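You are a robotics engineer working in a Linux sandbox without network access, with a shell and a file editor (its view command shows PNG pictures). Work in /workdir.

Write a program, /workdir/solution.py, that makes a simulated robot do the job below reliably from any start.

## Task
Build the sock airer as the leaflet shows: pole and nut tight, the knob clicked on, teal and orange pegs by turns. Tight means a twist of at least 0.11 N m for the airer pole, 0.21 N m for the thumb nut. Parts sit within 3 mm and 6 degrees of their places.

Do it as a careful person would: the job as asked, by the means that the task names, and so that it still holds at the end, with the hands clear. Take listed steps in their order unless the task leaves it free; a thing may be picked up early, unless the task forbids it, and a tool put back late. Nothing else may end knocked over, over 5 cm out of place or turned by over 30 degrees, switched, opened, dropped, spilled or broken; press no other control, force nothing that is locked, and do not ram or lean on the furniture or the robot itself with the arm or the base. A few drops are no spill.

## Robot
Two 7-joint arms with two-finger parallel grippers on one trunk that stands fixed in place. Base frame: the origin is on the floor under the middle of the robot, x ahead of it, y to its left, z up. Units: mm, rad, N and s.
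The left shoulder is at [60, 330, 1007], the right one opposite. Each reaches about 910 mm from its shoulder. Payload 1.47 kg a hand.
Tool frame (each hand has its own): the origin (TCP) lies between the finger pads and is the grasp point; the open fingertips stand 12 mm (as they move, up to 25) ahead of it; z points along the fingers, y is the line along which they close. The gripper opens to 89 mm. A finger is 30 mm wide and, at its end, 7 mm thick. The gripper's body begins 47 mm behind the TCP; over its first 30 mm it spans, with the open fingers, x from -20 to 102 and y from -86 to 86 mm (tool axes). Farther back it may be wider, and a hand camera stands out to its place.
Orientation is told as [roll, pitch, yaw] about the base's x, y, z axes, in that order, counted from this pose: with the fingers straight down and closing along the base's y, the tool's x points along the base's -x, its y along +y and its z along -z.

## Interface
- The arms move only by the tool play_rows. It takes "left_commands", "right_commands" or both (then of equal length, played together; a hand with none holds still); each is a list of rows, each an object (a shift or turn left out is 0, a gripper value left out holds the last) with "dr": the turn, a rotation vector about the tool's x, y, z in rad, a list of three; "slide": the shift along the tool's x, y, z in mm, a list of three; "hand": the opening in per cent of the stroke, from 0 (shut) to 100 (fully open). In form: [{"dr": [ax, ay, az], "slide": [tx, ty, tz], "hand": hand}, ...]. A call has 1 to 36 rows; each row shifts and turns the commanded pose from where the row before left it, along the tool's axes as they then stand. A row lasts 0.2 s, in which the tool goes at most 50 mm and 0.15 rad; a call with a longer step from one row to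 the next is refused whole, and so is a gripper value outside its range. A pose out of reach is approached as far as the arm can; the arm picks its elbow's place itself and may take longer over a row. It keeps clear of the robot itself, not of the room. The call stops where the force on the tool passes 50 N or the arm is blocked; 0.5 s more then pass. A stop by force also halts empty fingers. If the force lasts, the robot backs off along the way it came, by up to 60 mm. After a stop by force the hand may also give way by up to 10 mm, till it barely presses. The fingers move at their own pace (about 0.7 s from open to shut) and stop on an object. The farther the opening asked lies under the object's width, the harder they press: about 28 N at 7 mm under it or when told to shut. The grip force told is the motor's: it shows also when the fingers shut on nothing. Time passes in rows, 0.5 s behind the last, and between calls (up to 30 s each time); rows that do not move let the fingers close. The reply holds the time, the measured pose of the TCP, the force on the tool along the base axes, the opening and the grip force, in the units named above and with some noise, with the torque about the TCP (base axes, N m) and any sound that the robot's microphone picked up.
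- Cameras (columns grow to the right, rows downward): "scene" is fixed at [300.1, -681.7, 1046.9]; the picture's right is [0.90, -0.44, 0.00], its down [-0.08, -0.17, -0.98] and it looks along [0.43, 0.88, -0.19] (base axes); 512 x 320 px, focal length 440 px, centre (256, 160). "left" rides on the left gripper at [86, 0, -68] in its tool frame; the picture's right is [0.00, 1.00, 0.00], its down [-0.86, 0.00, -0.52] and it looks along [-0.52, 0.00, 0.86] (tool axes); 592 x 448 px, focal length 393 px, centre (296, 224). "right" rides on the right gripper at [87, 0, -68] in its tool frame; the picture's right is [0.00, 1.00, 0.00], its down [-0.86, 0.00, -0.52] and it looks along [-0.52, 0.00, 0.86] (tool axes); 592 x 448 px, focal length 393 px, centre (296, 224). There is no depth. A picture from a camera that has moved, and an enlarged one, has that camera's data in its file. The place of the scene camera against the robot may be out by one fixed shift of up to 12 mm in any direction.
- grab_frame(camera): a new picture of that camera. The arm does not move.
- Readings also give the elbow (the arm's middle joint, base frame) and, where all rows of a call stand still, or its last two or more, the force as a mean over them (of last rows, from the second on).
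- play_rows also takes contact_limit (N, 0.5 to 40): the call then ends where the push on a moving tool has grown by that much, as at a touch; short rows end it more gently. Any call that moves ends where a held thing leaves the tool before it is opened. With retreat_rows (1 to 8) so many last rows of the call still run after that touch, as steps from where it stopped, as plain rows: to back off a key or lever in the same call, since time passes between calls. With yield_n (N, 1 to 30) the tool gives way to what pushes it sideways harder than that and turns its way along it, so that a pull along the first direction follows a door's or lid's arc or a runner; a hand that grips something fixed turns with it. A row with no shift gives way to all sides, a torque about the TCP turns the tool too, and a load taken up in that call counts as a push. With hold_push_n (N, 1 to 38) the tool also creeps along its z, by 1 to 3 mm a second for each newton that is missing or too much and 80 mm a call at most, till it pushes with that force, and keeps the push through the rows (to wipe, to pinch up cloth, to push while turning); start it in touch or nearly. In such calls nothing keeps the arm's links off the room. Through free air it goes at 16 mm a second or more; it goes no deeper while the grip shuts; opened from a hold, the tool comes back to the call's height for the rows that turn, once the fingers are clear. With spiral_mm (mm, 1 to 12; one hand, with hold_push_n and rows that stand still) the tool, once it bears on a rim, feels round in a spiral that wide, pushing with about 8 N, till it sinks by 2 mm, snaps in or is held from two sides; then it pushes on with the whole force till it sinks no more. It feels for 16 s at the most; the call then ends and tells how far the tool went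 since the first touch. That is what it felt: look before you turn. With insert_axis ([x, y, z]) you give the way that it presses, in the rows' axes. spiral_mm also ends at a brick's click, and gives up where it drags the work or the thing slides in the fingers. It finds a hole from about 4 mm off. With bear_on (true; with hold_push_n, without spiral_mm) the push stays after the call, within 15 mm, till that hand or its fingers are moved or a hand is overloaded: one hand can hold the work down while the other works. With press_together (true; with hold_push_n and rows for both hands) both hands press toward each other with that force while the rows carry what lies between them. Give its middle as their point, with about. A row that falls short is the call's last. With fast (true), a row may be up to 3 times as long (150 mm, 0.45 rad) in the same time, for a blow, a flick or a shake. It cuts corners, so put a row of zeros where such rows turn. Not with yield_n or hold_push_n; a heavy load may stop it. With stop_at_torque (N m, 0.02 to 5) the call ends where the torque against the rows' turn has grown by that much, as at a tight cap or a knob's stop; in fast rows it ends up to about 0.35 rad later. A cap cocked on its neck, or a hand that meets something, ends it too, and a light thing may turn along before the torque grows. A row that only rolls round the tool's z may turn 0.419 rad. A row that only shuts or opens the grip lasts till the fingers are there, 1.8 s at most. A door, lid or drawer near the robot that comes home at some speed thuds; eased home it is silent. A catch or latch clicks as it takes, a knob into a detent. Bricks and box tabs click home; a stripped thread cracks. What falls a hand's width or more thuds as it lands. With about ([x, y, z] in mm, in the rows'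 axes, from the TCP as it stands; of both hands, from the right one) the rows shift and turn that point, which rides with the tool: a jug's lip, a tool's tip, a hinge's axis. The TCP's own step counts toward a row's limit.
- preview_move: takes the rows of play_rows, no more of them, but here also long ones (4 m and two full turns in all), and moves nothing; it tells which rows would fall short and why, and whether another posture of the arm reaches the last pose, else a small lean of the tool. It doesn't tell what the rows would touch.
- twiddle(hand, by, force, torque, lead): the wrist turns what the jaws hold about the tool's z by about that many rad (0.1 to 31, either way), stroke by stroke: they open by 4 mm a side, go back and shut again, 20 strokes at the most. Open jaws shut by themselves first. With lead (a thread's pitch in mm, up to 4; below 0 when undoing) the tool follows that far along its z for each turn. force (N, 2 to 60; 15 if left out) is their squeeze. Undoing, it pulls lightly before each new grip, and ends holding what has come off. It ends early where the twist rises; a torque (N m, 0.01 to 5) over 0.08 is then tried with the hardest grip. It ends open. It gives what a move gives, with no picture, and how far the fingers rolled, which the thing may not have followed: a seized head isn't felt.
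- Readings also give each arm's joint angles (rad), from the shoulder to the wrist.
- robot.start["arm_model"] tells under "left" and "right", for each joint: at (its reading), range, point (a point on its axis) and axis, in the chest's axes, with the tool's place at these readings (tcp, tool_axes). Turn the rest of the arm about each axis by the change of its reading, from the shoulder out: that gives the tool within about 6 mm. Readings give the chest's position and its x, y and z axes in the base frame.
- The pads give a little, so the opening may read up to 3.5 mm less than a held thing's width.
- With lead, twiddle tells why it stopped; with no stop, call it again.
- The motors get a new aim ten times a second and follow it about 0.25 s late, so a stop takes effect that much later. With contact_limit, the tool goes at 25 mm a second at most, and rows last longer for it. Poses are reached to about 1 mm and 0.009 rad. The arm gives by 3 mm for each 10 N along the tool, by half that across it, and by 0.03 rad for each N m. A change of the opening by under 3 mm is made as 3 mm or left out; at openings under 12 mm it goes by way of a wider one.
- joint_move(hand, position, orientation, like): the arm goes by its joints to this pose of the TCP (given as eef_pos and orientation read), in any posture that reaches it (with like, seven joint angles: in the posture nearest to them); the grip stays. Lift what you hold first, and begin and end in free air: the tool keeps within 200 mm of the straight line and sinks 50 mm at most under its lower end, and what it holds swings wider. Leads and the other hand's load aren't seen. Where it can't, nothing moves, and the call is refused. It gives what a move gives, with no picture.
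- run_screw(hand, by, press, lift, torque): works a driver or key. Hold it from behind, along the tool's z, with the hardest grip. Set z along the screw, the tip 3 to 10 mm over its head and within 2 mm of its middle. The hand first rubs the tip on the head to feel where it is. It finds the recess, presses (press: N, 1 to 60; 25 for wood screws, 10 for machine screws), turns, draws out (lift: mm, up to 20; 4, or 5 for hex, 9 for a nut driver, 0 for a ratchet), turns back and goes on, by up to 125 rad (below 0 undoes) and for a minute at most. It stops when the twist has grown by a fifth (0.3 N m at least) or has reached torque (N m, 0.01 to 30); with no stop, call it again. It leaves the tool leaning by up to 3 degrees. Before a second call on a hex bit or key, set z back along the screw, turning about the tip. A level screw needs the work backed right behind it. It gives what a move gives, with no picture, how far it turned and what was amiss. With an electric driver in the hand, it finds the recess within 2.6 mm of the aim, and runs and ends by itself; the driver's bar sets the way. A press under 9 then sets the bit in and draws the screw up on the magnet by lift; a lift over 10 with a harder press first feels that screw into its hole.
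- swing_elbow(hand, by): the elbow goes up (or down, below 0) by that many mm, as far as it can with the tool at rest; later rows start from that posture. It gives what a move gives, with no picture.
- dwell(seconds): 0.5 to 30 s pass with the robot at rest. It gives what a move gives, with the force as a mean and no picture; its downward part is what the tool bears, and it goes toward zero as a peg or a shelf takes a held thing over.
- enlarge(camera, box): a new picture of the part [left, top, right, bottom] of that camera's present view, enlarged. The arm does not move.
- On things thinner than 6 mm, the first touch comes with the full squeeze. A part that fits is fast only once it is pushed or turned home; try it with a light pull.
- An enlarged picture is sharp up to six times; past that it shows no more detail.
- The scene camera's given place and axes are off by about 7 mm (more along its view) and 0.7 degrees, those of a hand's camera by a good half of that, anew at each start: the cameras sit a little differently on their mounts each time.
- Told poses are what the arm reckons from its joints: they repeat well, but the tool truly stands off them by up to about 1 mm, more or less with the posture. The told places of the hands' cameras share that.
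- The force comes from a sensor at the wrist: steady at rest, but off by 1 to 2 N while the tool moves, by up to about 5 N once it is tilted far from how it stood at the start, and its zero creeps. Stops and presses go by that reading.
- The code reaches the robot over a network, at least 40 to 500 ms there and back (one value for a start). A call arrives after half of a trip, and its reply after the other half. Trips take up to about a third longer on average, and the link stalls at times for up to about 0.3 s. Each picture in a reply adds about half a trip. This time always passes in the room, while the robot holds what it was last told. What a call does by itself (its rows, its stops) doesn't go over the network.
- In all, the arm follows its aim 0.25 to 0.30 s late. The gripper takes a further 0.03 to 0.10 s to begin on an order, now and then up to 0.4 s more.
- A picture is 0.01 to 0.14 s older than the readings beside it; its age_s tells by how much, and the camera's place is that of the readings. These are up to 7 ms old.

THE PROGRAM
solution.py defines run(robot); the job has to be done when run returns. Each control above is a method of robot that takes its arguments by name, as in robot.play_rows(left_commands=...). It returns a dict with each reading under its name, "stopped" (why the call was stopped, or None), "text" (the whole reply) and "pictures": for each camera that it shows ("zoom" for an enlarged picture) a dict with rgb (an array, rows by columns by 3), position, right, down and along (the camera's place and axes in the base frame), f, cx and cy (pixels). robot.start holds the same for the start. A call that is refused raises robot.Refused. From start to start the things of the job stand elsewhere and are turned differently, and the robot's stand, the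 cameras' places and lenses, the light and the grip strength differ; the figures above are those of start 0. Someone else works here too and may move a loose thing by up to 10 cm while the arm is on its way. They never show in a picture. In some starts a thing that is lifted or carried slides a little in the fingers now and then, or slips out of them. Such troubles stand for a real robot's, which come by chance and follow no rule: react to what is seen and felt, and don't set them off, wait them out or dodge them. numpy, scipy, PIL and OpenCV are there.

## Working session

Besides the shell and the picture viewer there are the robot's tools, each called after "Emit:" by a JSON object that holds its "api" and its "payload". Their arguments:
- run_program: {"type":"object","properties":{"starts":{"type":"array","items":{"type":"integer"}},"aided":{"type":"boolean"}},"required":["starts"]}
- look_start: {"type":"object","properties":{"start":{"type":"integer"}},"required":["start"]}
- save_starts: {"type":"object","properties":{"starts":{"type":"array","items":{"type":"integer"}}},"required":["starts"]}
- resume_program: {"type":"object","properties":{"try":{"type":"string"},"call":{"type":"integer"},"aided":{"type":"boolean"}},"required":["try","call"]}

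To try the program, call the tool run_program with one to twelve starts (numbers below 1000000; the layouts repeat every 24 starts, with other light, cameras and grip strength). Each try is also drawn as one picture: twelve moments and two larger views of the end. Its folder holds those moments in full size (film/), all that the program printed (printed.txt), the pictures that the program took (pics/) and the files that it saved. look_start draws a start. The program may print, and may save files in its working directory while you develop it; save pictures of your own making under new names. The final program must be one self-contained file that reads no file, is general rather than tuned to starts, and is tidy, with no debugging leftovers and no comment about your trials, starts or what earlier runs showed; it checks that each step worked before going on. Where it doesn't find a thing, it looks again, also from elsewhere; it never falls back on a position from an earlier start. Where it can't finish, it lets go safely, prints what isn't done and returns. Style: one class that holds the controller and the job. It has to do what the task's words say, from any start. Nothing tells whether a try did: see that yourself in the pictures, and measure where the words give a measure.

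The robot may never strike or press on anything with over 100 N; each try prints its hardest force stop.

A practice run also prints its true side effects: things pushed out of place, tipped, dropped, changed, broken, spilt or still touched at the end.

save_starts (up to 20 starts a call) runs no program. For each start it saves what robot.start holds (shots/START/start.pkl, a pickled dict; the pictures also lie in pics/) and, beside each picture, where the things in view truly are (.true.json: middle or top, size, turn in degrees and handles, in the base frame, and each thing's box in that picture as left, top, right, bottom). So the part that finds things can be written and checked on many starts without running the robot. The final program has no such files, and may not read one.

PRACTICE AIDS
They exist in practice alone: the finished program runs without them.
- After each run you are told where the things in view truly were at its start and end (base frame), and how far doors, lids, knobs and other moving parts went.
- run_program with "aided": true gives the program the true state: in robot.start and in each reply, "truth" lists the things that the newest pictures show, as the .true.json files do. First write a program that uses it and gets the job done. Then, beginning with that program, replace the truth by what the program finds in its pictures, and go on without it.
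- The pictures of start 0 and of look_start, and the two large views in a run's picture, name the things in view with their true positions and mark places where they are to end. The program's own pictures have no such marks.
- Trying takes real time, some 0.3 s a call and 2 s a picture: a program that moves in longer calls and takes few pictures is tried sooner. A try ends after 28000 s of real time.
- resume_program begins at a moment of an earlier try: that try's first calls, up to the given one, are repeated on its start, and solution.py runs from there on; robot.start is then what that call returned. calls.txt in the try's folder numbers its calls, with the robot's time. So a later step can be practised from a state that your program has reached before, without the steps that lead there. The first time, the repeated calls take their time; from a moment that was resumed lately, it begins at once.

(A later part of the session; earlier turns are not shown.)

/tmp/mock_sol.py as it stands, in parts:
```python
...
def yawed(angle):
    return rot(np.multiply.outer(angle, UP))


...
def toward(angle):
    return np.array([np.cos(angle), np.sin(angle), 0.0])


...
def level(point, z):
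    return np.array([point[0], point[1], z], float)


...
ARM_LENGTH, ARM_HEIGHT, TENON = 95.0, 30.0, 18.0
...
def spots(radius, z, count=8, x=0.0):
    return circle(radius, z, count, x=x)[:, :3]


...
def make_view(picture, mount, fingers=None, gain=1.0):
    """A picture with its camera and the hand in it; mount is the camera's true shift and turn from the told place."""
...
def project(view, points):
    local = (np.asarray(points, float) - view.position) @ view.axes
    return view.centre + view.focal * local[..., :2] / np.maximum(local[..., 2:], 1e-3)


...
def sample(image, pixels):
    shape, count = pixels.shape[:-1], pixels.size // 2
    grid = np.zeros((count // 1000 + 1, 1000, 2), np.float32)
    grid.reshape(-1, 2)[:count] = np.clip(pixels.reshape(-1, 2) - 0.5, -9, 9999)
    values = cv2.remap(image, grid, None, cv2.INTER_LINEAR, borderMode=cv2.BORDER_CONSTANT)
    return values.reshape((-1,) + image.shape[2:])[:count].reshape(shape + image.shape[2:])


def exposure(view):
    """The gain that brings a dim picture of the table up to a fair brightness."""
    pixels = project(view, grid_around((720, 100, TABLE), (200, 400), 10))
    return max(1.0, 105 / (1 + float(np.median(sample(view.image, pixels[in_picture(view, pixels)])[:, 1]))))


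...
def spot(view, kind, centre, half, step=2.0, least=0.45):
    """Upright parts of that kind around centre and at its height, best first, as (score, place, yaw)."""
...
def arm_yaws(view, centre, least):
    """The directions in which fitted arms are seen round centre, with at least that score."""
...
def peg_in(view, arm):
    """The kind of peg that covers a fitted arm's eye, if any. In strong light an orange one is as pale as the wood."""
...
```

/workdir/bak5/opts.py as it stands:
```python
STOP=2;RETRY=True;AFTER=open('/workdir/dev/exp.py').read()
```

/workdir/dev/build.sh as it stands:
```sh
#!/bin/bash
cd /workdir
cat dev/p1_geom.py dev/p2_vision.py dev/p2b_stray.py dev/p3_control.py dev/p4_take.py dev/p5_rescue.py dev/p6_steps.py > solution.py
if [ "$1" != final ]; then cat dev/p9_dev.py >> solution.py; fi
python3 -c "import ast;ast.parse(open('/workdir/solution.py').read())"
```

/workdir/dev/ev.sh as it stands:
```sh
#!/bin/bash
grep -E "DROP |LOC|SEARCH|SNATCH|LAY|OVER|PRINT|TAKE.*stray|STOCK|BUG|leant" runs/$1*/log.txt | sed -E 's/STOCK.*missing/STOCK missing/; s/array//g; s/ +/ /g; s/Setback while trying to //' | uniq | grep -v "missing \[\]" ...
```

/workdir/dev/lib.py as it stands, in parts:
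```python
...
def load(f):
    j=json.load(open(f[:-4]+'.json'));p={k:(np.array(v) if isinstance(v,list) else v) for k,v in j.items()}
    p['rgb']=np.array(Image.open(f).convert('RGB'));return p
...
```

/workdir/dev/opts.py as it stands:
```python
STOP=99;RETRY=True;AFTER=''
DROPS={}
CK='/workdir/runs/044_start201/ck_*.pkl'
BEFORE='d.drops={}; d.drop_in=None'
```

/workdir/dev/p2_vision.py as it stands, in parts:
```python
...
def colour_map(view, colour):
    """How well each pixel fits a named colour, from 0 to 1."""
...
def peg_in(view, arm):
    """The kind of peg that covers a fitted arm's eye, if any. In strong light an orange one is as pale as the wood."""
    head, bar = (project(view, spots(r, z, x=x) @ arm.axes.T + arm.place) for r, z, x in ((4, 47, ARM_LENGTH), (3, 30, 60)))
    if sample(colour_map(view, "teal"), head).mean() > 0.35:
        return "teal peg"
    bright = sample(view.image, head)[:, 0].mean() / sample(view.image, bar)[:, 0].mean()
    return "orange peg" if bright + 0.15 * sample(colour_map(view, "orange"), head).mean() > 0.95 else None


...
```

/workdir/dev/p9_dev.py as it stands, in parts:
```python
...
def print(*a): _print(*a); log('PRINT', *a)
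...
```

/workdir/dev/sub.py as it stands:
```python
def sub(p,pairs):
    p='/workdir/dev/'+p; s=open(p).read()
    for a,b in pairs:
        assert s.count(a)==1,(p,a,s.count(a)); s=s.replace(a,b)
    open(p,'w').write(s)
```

```bash
cd /workdir && cat > dev/tpeg.py <<'EOF'
import sys; sys.argv=sys.argv[:1]
exec(open('/workdir/dev/lib.py').read())
rows={}
for run in sorted(glob.glob('/workdir/runs/047*')+glob.glob('/workdir/runs/044*')):
    fs=sorted([f for f in glob.glob(run+'/pics/*_left.png') if not os.path.basename(f).startswith('000')],key=lambda f:int(os.path.basename(f).split('_')[0]))
    fs=[f for f in fs if abs(json.load(open(f[:-4]+'.json'))['position'][2]-1190)<6]
    built='built' in open(run+'/printed.txt').read() and '047' in run
    got=[]
    for f in fs:
        p=load(f); v=make_view(p,np.zeros(6)); g=exposure(v); v=make_view(p,np.zeros(6),None,g)
        h=spot(v,'foot',level(v.position,740),60,least=.35)
        if not h: continue
        c=level(h[0][1],879); ys=arm_yaws(v,c,.3)
        if len(ys)==6: got.append((p,g,c,ys))
    for lab,(p,g,c,ys) in ([('empty',got[0])] if got else [])+([('peg',got[-1])] if built else []):
        for boost in (1,1.4,1.8):
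            v=make_view({**p,'rgb':np.clip(p['rgb']*float(boost),0,255)},np.zeros(6),None,max(1,g/boost))
            for y in ys:
                arm=SimpleNamespace(place=c+20*toward(y),axes=yawed(y))
                head,bar=(project(v,spots(r,z,x=x)@arm.axes.T+arm.place) for r,z,x in ((4,47,ARM_LENGTH),(3,30,60)))
                H=sample(v.image,head).mean(0); B=sample(v.image,bar).mean(0); res=peg_in(v,arm)
                rows.setdefault((lab,boost,res),[]).append((H[0]/B[0],H[2]/H[0],H[2]/B[2]))
for k in sorted(rows,key=str):
    a=np.array(rows[k]); print(k,len(a),'R/Rbar',a[:,0].min().round(2),a[:,0].max().round(2),'B/R',np.percentile(a[:,1],[0,10,90,100]).round(2),'B/Bbar',np.percentile(a[:,2],[0,10,90,100]).round(2))
EOF
python3 dev/tpeg.py
```

```text
('empty', 1, 'orange peg') 1 R/Rbar 0.98 0.98 B/R [0.56 0.56 0.56 0.56] B/Bbar [0.83 0.83 0.83 0.83]
('empty', 1, None) 95 R/Rbar 0.36 0.88 B/R [0.49 0.6  0.94 1.27] B/Bbar [0.38 0.61 0.97 1.05]
('empty', 1.4, 'orange peg') 3 R/Rbar 0.94 0.99 B/R [0.58 0.64 0.91 0.92] B/Bbar [0.81 0.82 0.89 0.91]
('empty', 1.4, None) 93 R/Rbar 0.38 0.93 B/R [0.55 0.66 1.   1.37] B/Bbar [0.37 0.61 0.97 1.05]
('empty', 1.8, 'orange peg') 14 R/Rbar 0.91 1.0 B/R [0.69 0.73 0.96 0.97] B/Bbar [0.76 0.81 0.95 0.97]
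('empty', 1.8, None) 82 R/Rbar 0.41 0.94 B/R [0.64 0.73 1.07 1.23] B/Bbar [0.38 0.59 0.97 1.05]
('peg', 1, 'orange peg') 27 R/Rbar 0.98 1.27 B/R [0.22 0.25 0.37 0.43] B/Bbar [0.38 0.43 0.64 0.75]
('peg', 1, 'teal peg') 27 R/Rbar 0.22 0.38 B/R [2.08 2.26 2.88 3.96] B/Bbar [0.99 1.1  1.35 1.4 ]
('peg', 1.4, 'orange peg') 27 R/Rbar 0.95 1.17 B/R [0.25 0.27 0.44 0.59] B/Bbar [0.38 0.43 0.64 0.75]
('peg', 1.4, 'teal peg') 27 R/Rbar 0.22 0.44 B/R [2.08 2.23 2.88 3.96] B/Bbar [0.99 1.07 1.34 1.4 ]
('peg', 1.8, 'orange peg') 27 R/Rbar 0.97 1.11 B/R [0.29 0.35 0.56 0.75] B/Bbar [0.38 0.46 0.64 0.76]
('peg', 1.8, 'teal peg') 27 R/Rbar 0.24 0.55 B/R [1.82 1.89 2.87 3.94] B/Bbar [0.98 0.99 1.31 1.39]
```

```bash
cd /workdir && python3 - <<'EOF'
exec(open('/workdir/dev/sub.py').read())
sub('p2_vision.py',[
("""    bright = sample(view.image, head)[:, 0].mean() / sample(view.image, bar)[:, 0].mean()
    return "orange peg" if bright + 0.15 * sample(colour_map(view, "orange"), head).mean() > 0.95 else None
""","""    red, _, blue = sample(view.image, head).mean(0) / sample(view.image, bar).mean(0)
    return "orange peg" if red + 0.15 * sample(colour_map(view, "orange"), head).mean() > 0.95 and blue < 0.8 else None
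"""),
("In strong light an orange one is as pale as the wood.","An orange one is told by how it differs from the arm's wood."),
])
EOF
printf "STOP=99;RETRY=True;AFTER=''\nDROPS={}\n" > dev/opts.py; python3 dev/tsite.py 2 9 13 16 19 20 && dev/build.sh
```

```text
2 [660 190] lrrlllllllrrlrrlllr cpu34 hover[605 101]
9 [660 200] llrrlllllllrllrlllll cpu39 hover[619 103]
13 [660 190] lrrlllllllrlllrllll cpu33 hover[633  88]
16 [660 180] lrrlllllllrllrlllll cpu37 hover[632  79]
19 [660 190] lrrlllllllrrllrlllr cpu31 hover[649  86]
20 [660 200] lrrlllllllrllrlllll cpu36 hover[619 103]
{'oot': 0.01, 'ole': 0.32, 'ush': 0.68, 'hub': 1.39, 'arm': 5.98, 'isc': 1.05, 'nut': 1.74, 'nob': 1.55, 'peg': 8.62}
```

Emit:
{"api": "run_program", "payload": {"starts": [300,301,304,311,314,321]}}

```text
start 300: the program ran to its end; ended at 1492 s after 568 calls; force stops 0; side effects: none; picture: runs/048_start300/film.png
truly, at the start (base frame, mm): airer foot middle [718.0, 215.0, 756.0], turned -124.0 degrees; bearing bush middle [819.0, -117.0, 753.0], turned -111.0 degrees; airer hub middle [659.0, 29.0, 752.0], turned -63.0 degrees; airer arm middle [538.0, 482.0, 762.0], turned -85.0 degrees; dolly peg middle [663.0, -144.0, 781.0], turned -98.0 degrees; airer arm middle [580.0, 486.0, 762.0], turned -85.0 degrees; dolly peg middle [657.0, -183.0, 781.0], turned -98.0 degrees; airer arm middle [622.0, 490.0, 762.0], turned -85.0 degrees; dolly peg middle [651.0, -223.0, 781.0], turned -98.0 degrees; airer arm middle [664.0, 493.0, 762.0], turned -85.0 degrees; dolly peg middle [702.0, -149.0, 781.0], turned -98.0 degrees; airer arm middle [705.0, 497.0, 762.0], turned -85.0 degrees; dolly peg middle [697.0, -189.0, 781.0], turned -98.0 degrees; airer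 arm middle [747.0, 501.0, 762.0], turned -85.0 degrees; dolly peg middle [691.0, -228.0, 781.0], turned -98.0 degrees; clamp disc middle [842.0, -57.0, 753.0], turned -111.0 degrees
truly, at the end (base frame, mm): airer foot middle [662.0, 190.0, 756.0], turned -127.0 degrees; airer hub middle [662.0, 190.0, 885.0], turned -103.0 degrees; airer arm middle [729.0, 210.0, 895.0], turned 16.0 degrees; dolly peg middle [578.0, 268.0, 890.0], turned -57.0 degrees; airer arm middle [713.0, 142.0, 894.0], turned -43.0 degrees; dolly peg middle [688.0, 301.0, 890.0], turned -33.0 degrees; airer arm middle [645.0, 121.0, 894.0], turned -103.0 degrees; dolly peg middle [634.0, 78.0, 889.0], turned -61.0 degrees; airer arm middle [678.0, 258.0, 894.0], turned 77.0 degrees; dolly peg middle [746.0, 111.0, 889.0], turned -94.0 degrees; airer arm middle [611.0, 238.0, 894.0], turned 137.0 degrees; dolly peg middle [771.0, 222.0, 890.0], turned -59.0 degrees; airer arm middle [594.0, 170.0, 894.0], turned -163.0 degrees; dolly peg middle [552.0, 157.0, 889.0], turned -46.0 degrees; clamp disc middle [661.0, 191.0, 914.0], turned -119.0 degrees; airer pole middle [662.0, 190.0, 851.0], turned -47.0 degrees
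Setback while trying to fit the hub: the fingers missed the hub.
Setback while trying to fit the hub: the hub slipped out of the fingers.
real 1491 cpu 96

start 301: the program ran to its end; ended at 3873 s after 1180 calls; force stops 0; side effects: none; picture: runs/048_start301/film.png
truly, at the start (base frame, mm): airer foot middle [702.0, 182.0, 756.0], turned -123.0 degrees; bearing bush middle [829.0, -117.0, 753.0], turned -114.0 degrees; airer hub middle [622.0, 20.0, 752.0], turned -98.0 degrees; airer arm middle [577.0, 402.0, 762.0], turned -70.0 degrees; dolly peg middle [631.0, -133.0, 781.0], turned -94.0 degrees; airer arm middle [616.0, 416.0, 762.0], turned -70.0 degrees; dolly peg middle [628.0, -173.0, 781.0], turned -94.0 degrees; airer arm middle [656.0, 431.0, 762.0], turned -70.0 degrees; dolly peg middle [626.0, -213.0, 781.0], turned -94.0 degrees; airer arm middle [695.0, 445.0, 762.0], turned -70.0 degrees; dolly peg middle [671.0, -136.0, 781.0], turned -94.0 degrees; airer arm middle [735.0, 459.0, 762.0], turned -70.0 degrees; dolly peg middle [668.0, -176.0, 781.0], turned -94.0 degrees; airer arm middle [774.0, 474.0, 762.0], turned -70.0 degrees; dolly peg middle [666.0, -216.0, 781.0], turned -94.0 degrees; clamp disc middle [855.0, -58.0, 753.0], turned -114.0 degrees
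truly, at the end (base frame, mm): airer foot middle [660.0, 190.0, 756.0], turned -120.0 degrees; airer hub middle [660.0, 190.0, 885.0], turned -103.0 degrees; airer arm middle [711.0, 142.0, 894.0], turned -43.0 degrees; dolly peg middle [634.0, 78.0, 889.0], turned -94.0 degrees; airer arm middle [609.0, 239.0, 894.0], turned 136.0 degrees; dolly peg middle [743.0, 112.0, 889.0], turned -104.0 degrees; airer arm middle [644.0, 121.0, 894.0], turned -103.0 degrees; dolly peg middle [770.0, 223.0, 889.0], turned -84.0 degrees; airer arm middle [676.0, 259.0, 895.0], turned 77.0 degrees; dolly peg middle [550.0, 157.0, 889.0], turned -101.0 degrees; airer arm middle [592.0, 170.0, 894.0], turned -163.0 degrees; dolly peg middle [577.0, 269.0, 889.0], turned -51.0 degrees; airer arm middle [727.0, 210.0, 894.0], turned 16.0 degrees; dolly peg middle [686.0, 301.0, 890.0], turned -27.0 degrees; clamp disc middle [660.0, 190.0, 914.0], turned -129.0 degrees; airer pole middle [660.0, 190.0, 851.0], turned -51.0 degrees
Setback while trying to fit the arms: no loose arm is to be seen.
Setback while trying to fit the pegs: no loose orange peg is to be seen.
Setback while trying to fit the pegs: no loose orange peg is to be seen.
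Setback while trying to fit the pegs: no loose orange peg is to be seen.
Setback while trying to fit the pegs: no loose orange peg is to be seen.
Setback while trying to fit the pegs: no loose orange peg is to be seen.
Setback while trying to fit the pegs: no loose orange peg is to be seen.
FAILED fit the pegs
real 3001 cpu 373

start 304: the program ran to its end; ended at 1396 s after 502 calls; force stops 0; side effects: none; picture: runs/048_start304/film.png
truly, at the start (base frame, mm): airer foot middle [716.0, 181.0, 756.0], turned -95.0 degrees; bearing bush middle [843.0, -65.0, 753.0], turned -93.0 degrees; airer hub middle [634.0, 24.0, 752.0], turned -101.0 degrees; airer arm middle [555.0, 412.0, 762.0], turned -107.0 degrees; dolly peg middle [638.0, -91.0, 781.0], turned -91.0 degrees; airer arm middle [595.0, 400.0, 762.0], turned -107.0 degrees; dolly peg middle [638.0, -131.0, 781.0], turned -91.0 degrees; airer arm middle [635.0, 387.0, 762.0], turned -107.0 degrees; dolly peg middle [637.0, -171.0, 781.0], turned -91.0 degrees; airer arm middle [675.0, 374.0, 762.0], turned -107.0 degrees; dolly peg middle [678.0, -91.0, 781.0], turned -91.0 degrees; airer arm middle [715.0, 362.0, 762.0], turned -107.0 degrees; dolly peg middle [678.0, -131.0, 781.0], turned -91.0 degrees; airer arm middle [755.0, 349.0, 762.0], turned -107.0 degrees; dolly peg middle [677.0, -171.0, 781.0], turned -91.0 degrees; clamp disc middle [846.0, 0.0, 753.0], turned -93.0 degrees
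truly, at the end (base frame, mm): airer foot middle [661.0, 178.0, 756.0], turned -96.0 degrees; bearing bush middle [662.0, 178.0, 868.0], turned -105.0 degrees; airer hub middle [662.0, 178.0, 885.0], turned -102.0 degrees; airer arm middle [729.0, 199.0, 895.0], turned 18.0 degrees; dolly peg middle [637.0, 66.0, 889.0], turned -114.0 degrees; airer arm middle [595.0, 156.0, 894.0], turned -162.0 degrees; dolly peg middle [747.0, 100.0, 889.0], turned -105.0 degrees; airer arm middle [610.0, 225.0, 894.0], turned 138.0 degrees; dolly peg middle [771.0, 213.0, 890.0], turned -84.0 degrees; airer arm middle [714.0, 130.0, 894.0], turned -42.0 degrees; dolly peg middle [552.0, 142.0, 889.0], turned -103.0 degrees; airer arm middle [647.0, 109.0, 894.0], turned -102.0 degrees; dolly peg middle [578.0, 255.0, 889.0], turned -64.0 degrees; airer arm middle [677.0, 247.0, 895.0], turned 78.0 degrees; dolly peg middle [686.0, 290.0, 890.0], turned -29.0 degrees; clamp disc middle [661.0, 178.0, 914.0], turned -102.0 degrees
Setback while trying to fit the bush: the fingers missed the bush.
real 1452 cpu 77

start 311: the program ran to its end; ended at 2898 s after 1060 calls; force stops 0; side effects: none; picture: runs/048_start311/film.png
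truly, at the start (base frame, mm): airer foot middle [741.0, 209.0, 756.0], turned -77.0 degrees; bearing bush middle [815.0, -43.0, 753.0], turned -68.0 degrees; airer hub middle [681.0, 34.0, 752.0], turned -74.0 degrees; airer arm middle [591.0, 383.0, 762.0], turned -72.0 degrees; dolly peg middle [637.0, -91.0, 781.0], turned -86.0 degrees; airer arm middle [631.0, 396.0, 762.0], turned -72.0 degrees; dolly peg middle [640.0, -131.0, 781.0], turned -86.0 degrees; airer arm middle [671.0, 409.0, 762.0], turned -72.0 degrees; dolly peg middle [643.0, -171.0, 781.0], turned -86.0 degrees; airer arm middle [711.0, 422.0, 762.0], turned -72.0 degrees; dolly peg middle [677.0, -89.0, 781.0], turned -86.0 degrees; airer arm middle [751.0, 435.0, 762.0], turned -72.0 degrees; dolly peg middle [680.0, -128.0, 781.0], turned -86.0 degrees; airer arm middle [791.0, 448.0, 762.0], turned -72.0 degrees; dolly peg middle [682.0, -168.0, 781.0], turned -86.0 degrees; clamp disc middle [791.0, 17.0, 753.0], turned -68.0 degrees
truly, at the end (base frame, mm): airer foot middle [660.0, 200.0, 756.0], turned -80.0 degrees; airer hub middle [660.0, 200.0, 885.0], turned -41.0 degrees; airer arm middle [714.0, 154.0, 894.0], turned -41.0 degrees; dolly peg middle [574.0, 276.0, 891.0], turned -114.0 degrees; airer arm middle [607.0, 246.0, 895.0], turned 139.0 degrees; dolly peg middle [603.0, -12.0, 747.0], turned 118.0 degrees; airer arm middle [647.0, 131.0, 894.0], turned -101.0 degrees; dolly peg middle [638.0, 87.0, 889.0], turned -57.0 degrees; airer arm middle [672.0, 269.0, 895.0], turned 81.0 degrees; dolly peg middle [679.0, 314.0, 890.0], turned -115.0 degrees; airer arm middle [596.0, 172.0, 894.0], turned -154.0 degrees; dolly peg middle [769.0, 237.0, 889.0], turned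 -30.0 degrees; airer arm middle [727.0, 223.0, 894.0], turned 19.0 degrees; dolly peg middle [556.0, 152.0, 888.0], turned -62.0 degrees; clamp disc middle [661.0, 200.0, 914.0], turned -80.0 degrees; airer pole middle [660.0, 200.0, 851.0], turned -14.0 degrees
Setback while trying to fit the pegs: the orange peg slipped out of the fingers.
Setback while trying to fit the pegs: the teal peg slipped out of the fingers.
Setback while trying to fit the pegs: the fingers missed the orange peg.
Setback while trying to fit the pegs: no loose orange peg is to be seen.
Setback while trying to fit the pegs: the orange peg doesn't go home.
Setback while trying to fit the pegs: the airer's arm isn't where it was.
Setback while trying to fit the pegs: the airer's arm isn't where it was.
Setback while trying to fit the pegs: the airer's arm isn't where it was.
FAILED fit the pegs
real 2549 cpu 232

start 314: the program ran to its end; ended at 1346 s after 481 calls; force stops 0; side effects: none; picture: runs/048_start314/film.png
truly, at the start (base frame, mm): airer foot middle [762.0, 229.0, 756.0], turned -56.0 degrees; bearing bush middle [825.0, -53.0, 753.0], turned -75.0 degrees; airer hub middle [618.0, 45.0, 752.0], turned -58.0 degrees; airer arm middle [547.0, 449.0, 762.0], turned -90.0 degrees; dolly peg middle [678.0, -131.0, 781.0], turned -80.0 degrees; airer arm middle [588.0, 449.0, 762.0], turned -90.0 degrees; dolly peg middle [685.0, -170.0, 781.0], turned -80.0 degrees; airer arm middle [630.0, 449.0, 762.0], turned -90.0 degrees; dolly peg middle [692.0, -210.0, 781.0], turned -80.0 degrees; airer arm middle [672.0, 448.0, 762.0], turned -90.0 degrees; dolly peg middle [717.0, -124.0, 781.0], turned -80.0 degrees; airer arm middle [714.0, 448.0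, 762.0], turned -90.0 degrees; dolly peg middle [724.0, -163.0, 781.0], turned -80.0 degrees; airer arm middle [756.0, 448.0, 762.0], turned -90.0 degrees; dolly peg middle [731.0, -202.0, 781.0], turned -80.0 degrees; clamp disc middle [809.0, 10.0, 753.0], turned -75.0 degrees
truly, at the end (base frame, mm): airer foot middle [661.0, 189.0, 756.0], turned -61.0 degrees; airer hub middle [661.0, 189.0, 885.0], turned -40.0 degrees; airer arm middle [727.0, 213.0, 895.0], turned 20.0 degrees; dolly peg middle [769.0, 229.0, 891.0], turned -7.0 degrees; airer arm middle [607.0, 234.0, 895.0], turned 140.0 degrees; dolly peg middle [680.0, 302.0, 891.0], turned -68.0 degrees; airer arm middle [673.0, 259.0, 895.0], turned 80.0 degrees; dolly peg middle [641.0, 76.0, 889.0], turned 5.0 degrees; airer arm middle [649.0, 120.0, 894.0], turned -100.0 degrees; dolly peg middle [750.0, 116.0, 889.0], turned -96.0 degrees; airer arm middle [715.0, 144.0, 894.0], turned -40.0 degrees; dolly peg middle [574.0, 263.0, 890.0], turned -27.0 degrees; airer arm middle [595.0, 165.0, 894.0], turned -160.0 degrees; dolly peg middle [553.0, 150.0, 889.0], turned -46.0 degrees; clamp disc middle [660.0, 189.0, 914.0], turned -84.0 degrees; airer pole middle [661.0, 189.0, 851.0], turned -30.0 degrees
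real 1358 cpu 62

start 321: the program ran to its end; ended at 2298 s after 807 calls; force stops 0; side effects: airer pole on the floor; picture: runs/048_start321/film.png
truly, at the start (base frame, mm): airer foot middle [715.0, 234.0, 756.0], turned -76.0 degrees; bearing bush middle [828.0, 17.0, 753.0], turned -81.0 degrees; airer hub middle [594.0, 45.0, 752.0], turned -95.0 degrees; airer arm middle [575.0, 432.0, 762.0], turned -91.0 degrees; dolly peg middle [634.0, -130.0, 781.0], turned -61.0 degrees; airer arm middle [617.0, 432.0, 762.0], turned -91.0 degrees; dolly peg middle [653.0, -165.0, 781.0], turned -61.0 degrees; airer arm middle [659.0, 431.0, 762.0], turned -91.0 degrees; dolly peg middle [672.0, -200.0, 781.0], turned -61.0 degrees; airer arm middle [701.0, 430.0, 762.0], turned -91.0 degrees; dolly peg middle [669.0, -111.0, 781.0], turned -61.0 degrees; airer arm middle [743.0, 430.0, 762.0], turned -91.0 degrees; dolly peg middle [688.0, -146.0, 781.0], turned -61.0 degrees; airer arm middle [785.0, 429.0, 762.0], turned -91.0 degrees; dolly peg middle [708.0, -181.0, 781.0], turned -61.0 degrees; clamp disc middle [818.0, 81.0, 753.0], turned -81.0 degrees
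truly, at the end (base frame, mm): airer foot middle [659.0, 199.0, 756.0], turned -81.0 degrees; bearing bush middle [828.0, 17.0, 753.0], turned -81.0 degrees; airer hub middle [595.0, 43.0, 752.0], turned -95.0 degrees; airer arm middle [575.0, 432.0, 762.0], turned -91.0 degrees; dolly peg middle [634.0, -130.0, 781.0], turned -61.0 degrees; airer arm middle [617.0, 432.0, 762.0], turned -91.0 degrees; dolly peg middle [653.0, -165.0, 781.0], turned -61.0 degrees; airer arm middle [659.0, 431.0, 762.0], turned -91.0 degrees; dolly peg middle [672.0, -200.0, 781.0], turned -61.0 degrees; airer arm middle [701.0, 430.0, 762.0], turned -91.0 degrees; dolly peg middle [669.0, -111.0, 781.0], turned -61.0 degrees; airer arm middle [743.0, 430.0, 762.0], turned -91.0 degrees; dolly peg middle [688.0, -146.0, 781.0], turned -61.0 degrees; airer arm middle [785.0, 429.0, 762.0], turned -91.0 degrees; dolly peg middle [708.0, -181.0, 781.0], turned -61.0 degrees; clamp disc middle [818.0, 81.0, 753.0], turned -81.0 degrees
Setback while trying to place the foot: the nut slipped out of the fingers.
Setback while trying to screw on the pole: the pole slipped out of the fingers.
Setback while trying to screw on the pole: no loose pole is to be seen.
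Setback while trying to screw on the pole: no loose pole is to be seen.
Setback while trying to screw on the pole: no loose pole is to be seen.
Setback while trying to screw on the pole: no loose pole is to be seen.
Setback while trying to screw on the pole: no loose pole is to be seen.
FAILED screw on the pole
real 1701 cpu 408
```

```bash
cd /workdir; for s in 301 311 321; do echo == $s; W=150 dev/ev.sh 048_start$s | head -48; done; grep INSPECT runs/048_start301/log.txt | tail -3 | cut -c1-260
```

```text
== 301
 STOCK missing ['teal peg']
 STOCK missing ['teal peg']
PRINT fit the arms: no loose arm is to be seen.
RECOVER
 STOCK missing ['teal peg']
PRINT fit the pegs: no loose orange peg is to be seen.
RECOVER
 STOCK missing ['orange peg']
 SEARCH orange peg []
 LOC #538 orange peg sup=0.41/205 at [636.9 195.7 743.3] tilt=52 low=739.8
 LOC #558 orange peg sup=0.05/218 at [679.2 199.5 842.2] tilt=172 low=768.3
 LOC #575 orange peg sup=0.31/167 at [657.2 205.4 867.4] tilt=123 low=821.2
 LOC #593 orange peg sup=0.23/168 at [629.2 206.5 881. ] tilt=171 low=807.1
 LOC #608 orange peg sup=0.42/36 at [656.8 171.5 810. ] tilt=2 low=809.8
 LOC #623 orange peg sup=0.81/36 at [685.2 123.9 746.1] tilt=86 low=740.7
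PRINT fit the pegs: no loose orange peg is to be seen.
RECOVER
 STOCK missing ['orange peg']
 SEARCH orange peg []
 LOC #668 orange peg sup=0.29/185 at [656.4 187.9 837.1] tilt=178 low=763.3
 LOC #684 orange peg sup=0.28/104 at [732.4 160.8 746.8] tilt=89 low=738.9
 LOC #700 orange peg sup=0.19/74 at [669.4 195.3 872.3] tilt=169 low=798.7
 LOC #719 orange peg sup=0.10/51 at [690. 221.5 804.8] tilt=38 low=802.2
 LOC #736 orange peg sup=0.17/174 at [675.2 192.3 846.4] tilt=180 low=772.7
 LOC #752 orange peg sup=0.46/144 at [654.7 216.4 882. ] tilt=80 low=876.9
 LOC #770 orange peg sup=0.10/69 at [670.4 185.3 833.8] tilt=171 low=760.0
 LOC #785 orange peg sup=0.39/105 at [663.6 144.4 891.1] tilt=92 low=880.2
PRINT fit the pegs: no loose orange peg is to be seen.
RECOVER
 STOCK missing ['orange peg']
 SEARCH orange peg []
 LOC #823 orange peg sup=0.00/50 at [661.6 193.2 846.9] tilt=179 low=773.2
 LOC #837 orange peg sup=0.04/189 at [729.9 171.2 742.6] tilt=72 low=737.9
 LOC #855 orange peg sup=0.13/83 at [667.9 237.1 860.3] tilt=154 low=791.0
PRINT fit the pegs: no loose orange peg is to be seen.
RECOVER
 STOCK missing ['orange peg']
 SEARCH orange peg []
 LOC #895 orange peg sup=0.26/130 at [590.3 160.2 753.7] tilt=97 low=736.1
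 LOC #914 orange peg sup=0.29/357 at [651.6 176.7 854.5] tilt=177 low=780.7
 LOC #931 orange peg sup=0.38/127 at [658.6 193.4 837.8] tilt=178 low=764.0
 LOC #948 orange peg sup=0.00/25 at [675.7 190.6 894.7] tilt=180 low=821.1
 LOC #964 orange peg sup=0.54/142 at [653.3 218.9 878.6] tilt=80 low=873.5
 LOC #979 orange peg sup=0.50/187 at [667.1 186.3 991.7] tilt=178 low=917.9
 LOC #998 orange peg sup=0.13/397 at [662.6 211.6 744.7] tilt=53 low=741.1
 LOC #1014 orange peg sup=0.11/115 at [663.8 131.2 819.5] tilt=177 low=745.7
PRINT fit the pegs: no loose orange peg is to be seen.
RECOVER
== 311
PRINT fit the pegs: the orange peg slipped out of the fingers.
RECOVER
 STOCK missing ['orange peg']
 SEARCH orange peg [([ 640., -132., 810.]), ([ 638., -132., 810.]), ([ 640., -132., 810.]), ([ 642., -134., 810.])]
 LOC #466 orange peg sup=0.96/410 at [ 639. -131.6 743.9] tilt=0 low=743.9
 LOC #480 orange peg sup=0.29/375 at [ 629. -158.2 743.3] tilt=51 low=739.8
 LOC #495 orange peg sup=0.42/203 at [679.3 -84.3 818.5] tilt=145 low=753.9
 LOC #513 orange peg sup=0.00/413 at [ 577.6 -356.4 815.7] tilt=174 low=741.7
 LOC #528 orange peg sup=0.00/508 at [ 635.7 -286.9 745.8] tilt=16 low=744.6
 LOC #547 orange peg sup=0.79/78 at [659.5 193.3 829.1] tilt=175 low=755.1
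 LOC #563 orange peg sup=0.25/132 at [652.4 182.8 818.5] tilt=176 low=744.6
 LOC #579 orange peg sup=0.00/413 at [ 572.3 -336.8 812.8] tilt=171 low=738.9
 TAKE left orange peg stray [ 639.01 -131.57 743.95] 0.55
PRINT fit the pegs: the teal peg slipped out of the fingers.
RECOVER
 STOCK missing ['teal peg', 'orange peg']
 SEARCH teal peg [([702., 54., 810.])]
 LOC #697 teal peg sup=0.78/521 at [679.8 -13. 744.9] tilt=87 low=739.3
 SEARCH orange peg []
 LOC #734 orange peg sup=0.87/435 at [679.8 -13.1 746. ] tilt=88 low=739.5
 SNATCH teal peg [679.78 -13.05 745.64]
 SNATCH -> True
 OVER? teal peg
 OVER -> True
 SNATCH orange peg [679.78 -13.11 746.67]
PRINT fit the pegs: the fingers missed the orange peg.
RECOVER
 STOCK missing ['orange peg']
 SEARCH orange peg []
 LOC #836 orange peg sup=-0.05/29 at [687.1 159.8 754.7] tilt=97 low=737.0
 LOC #855 orange peg sup=0.14/434 at [673.3 183.1 745.2] tilt=57 low=741.5
 LOC #872 orange peg sup=0.43/70 at [652.5 204. 747.1] tilt=7 low=746.5
 LOC #890 orange peg sup=-0.05/498 at [ 457.2 -422.2 687.9] tilt=4 low=687.5
 LOC #908 orange peg sup=0.31/93 at [635.4 231.7 896.1] tilt=145 low=831.5
PRINT fit the pegs: no loose orange peg is to be seen.
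RECOVER
 STOCK missing ['orange peg']
 SEARCH orange peg []
 LOC #966 orange peg sup=0.90/299 at [746.8 123.9 851.1] tilt=1 low=851.0
 TAKE left orange peg stray [746.75 123.88 851.08] 0.55
PRINT fit the pegs: the orange peg doesn't go home.
RECOVER
PRINT fit the pegs: the airer's arm isn't where it was.
RECOVER
PRINT fit the pegs: the airer's arm isn't where it was.
RECOVER
PRINT fit the pegs: the airer's arm isn't where it was.
PRINT FAILED fit the pegs
== 321
PRINT place the foot: the nut slipped out of the fingers.
RECOVER
 STOCK missing ['nut']
 SEARCH nut [([688., 100., 748.]), ([688., 100., 748.]), ([690., 100., 748.]), ([690., 98., 748.]), ([688., 98., 748.]), ([686., 100., 748.])]
 LOC #112 nut sup=0.98/426 at [688.8 100.4 739.8] tilt=0 low=739.8
 TAKE left nut stray [688.81 100.4 740. ] 0.6
PRINT screw on the pole: the pole slipped out of the fingers.
RECOVER
 STOCK missing ['pole']
 SEARCH pole []
 LOC #205 pole sup=0.20/755 at [656.8 193.8 740.3] tilt=2 low=740.0
 LOC #217 pole sup=0.39/562 at [923.2 275.3 750.3] tilt=27 low=746.1
 LOC #229 pole sup=0.36/798 at [927.8 138.4 742.6] tilt=1 low=742.4
 LOC #244 pole sup=0.32/777 at [928. 139.6 739.1] tilt=1 low=739.0
 LOC #261 pole sup=-0.08/447 at [468. 616.3 769.3] tilt=103 low=725.2
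 LOC #276 pole sup=0.36/835 at [923.8 276.9 743.4] tilt=23 low=739.9
PRINT screw on the pole: no loose pole is to be seen.
RECOVER
 STOCK missing ['pole']
 SEARCH pole []
 LOC #331 pole sup=0.16/757 at [652. 194.6 740.7] tilt=3 low=740.3
 LOC #343 pole sup=0.36/549 at [923.1 275.9 750.4] tilt=27 low=746.3
 LOC #361 pole sup=0.12/862 at [482. 96.7 741.6] tilt=10 low=740.0
 LOC #376 pole sup=0.36/879 at [925.9 158.6 749.8] tilt=19 low=746.9
 LOC #388 pole sup=0.35/716 at [923.8 275.7 742.8] tilt=27 low=738.8
 LOC #403 pole sup=-0.27/453 at [455.6 653.2 781.3] tilt=110 low=715.0
PRINT screw on the pole: no loose pole is to be seen.
RECOVER
 STOCK missing ['pole']
 SEARCH pole []
 LOC #459 pole sup=0.18/753 at [654.4 194.2 740.1] tilt=3 low=739.7
 LOC #474 pole sup=0.24/292 at [672. 462.5 750.8] tilt=82 low=742.1
 LOC #489 pole sup=0.44/592 at [923.5 265.1 743.4] tilt=28 low=739.3
 LOC #501 pole sup=0.36/827 at [943.7 136.1 737.8] tilt=1 low=737.7
 LOC #516 pole sup=0.32/713 at [924.2 276. 750.2] tilt=27 low=746.1
 LOC #531 pole sup=0.17/465 at [660.7 473.4 764.6] tilt=96 low=741.4
PRINT screw on the pole: no loose pole is to be seen.
RECOVER
 STOCK missing ['pole']
 SEARCH pole [([660., 380., 800.])]
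 LOC #586 pole sup=0.20/772 at [658.9 192.4 741.5] tilt=1 low=741.4
 LOC #601 pole sup=0.25/514 at [667.6 417.3 774.2] tilt=72 low=765.7
 LOC #616 pole sup=-0.07/480 at [514.1 50.9 904.8] tilt=159 low=730.5
 LOC #628 pole sup=0.31/667 at [924.4 266.9 742.7] tilt=21 low=739.5
 LOC #643 pole sup=-0.22/458 at [481.7 634.9 762. ] tilt=84 low=753.3
 LOC #658 pole sup=-0.26/824 at [534.3 590.5 735.3] tilt=62 low=727.3
 LOC #673 pole sup=-0.37/391 at [461.4 620.1 791.1] tilt=112 low=717.3
PRINT screw on the pole: no loose pole is to be seen.
   INSPECT [660.96 189.62 740.  ] [('arm', 16), ('teal peg', 16), ('arm', 76), ('orange peg', 76), ('arm', 136), ('teal peg', 136), ('arm', -164), ('arm', -104), ('teal peg', -104), ('arm', -43), ('orange peg', -43)]
   INSPECT [660.96 189.62 740.  ] [('arm', 17), ('teal peg', 17), ('arm', 77), ('orange peg', 77), ('arm', 137), ('teal peg', 137), ('arm', -163), ('arm', -103), ('teal peg', -103), ('arm', -43), ('orange peg', -43)]
   INSPECT [660.96 189.62 740.  ] [('arm', 16), ('teal peg', 16), ('arm', 76), ('orange peg', 76), ('arm', 136), ('teal peg', 136), ('arm', -164), ('arm', -104), ('teal peg', -104), ('arm', -43), ('orange peg', -43)]
```

```bash
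cd /workdir && ls && wc -l dev/p*.py && cat dev/opts.py && cat dev/build.sh
```

```text
bak4
bak5
bak6
bak7
bak8
dev
pics
runs
shots
solution.py
start0
   173 dev/p1_geom.py
   463 dev/p2_vision.py
   174 dev/p2b_stray.py
   419 dev/p3_control.py
   209 dev/p4_take.py
   220 dev/p5_rescue.py
   287 dev/p6_steps.py
   144 dev/p9_dev.py
    13 dev/pics.py
  2102 total
STOP=99;RETRY=True;AFTER=''
DROPS={}
#!/bin/bash
cd /workdir
cat dev/p1_geom.py dev/p2_vision.py dev/p2b_stray.py dev/p3_control.py dev/p4_take.py dev/p5_rescue.py dev/p6_steps.py > solution.py
if [ "$1" != final ]; then cat dev/p9_dev.py >> solution.py; fi
python3 -c "import ast;ast.parse(open('/workdir/solution.py').read())"
```

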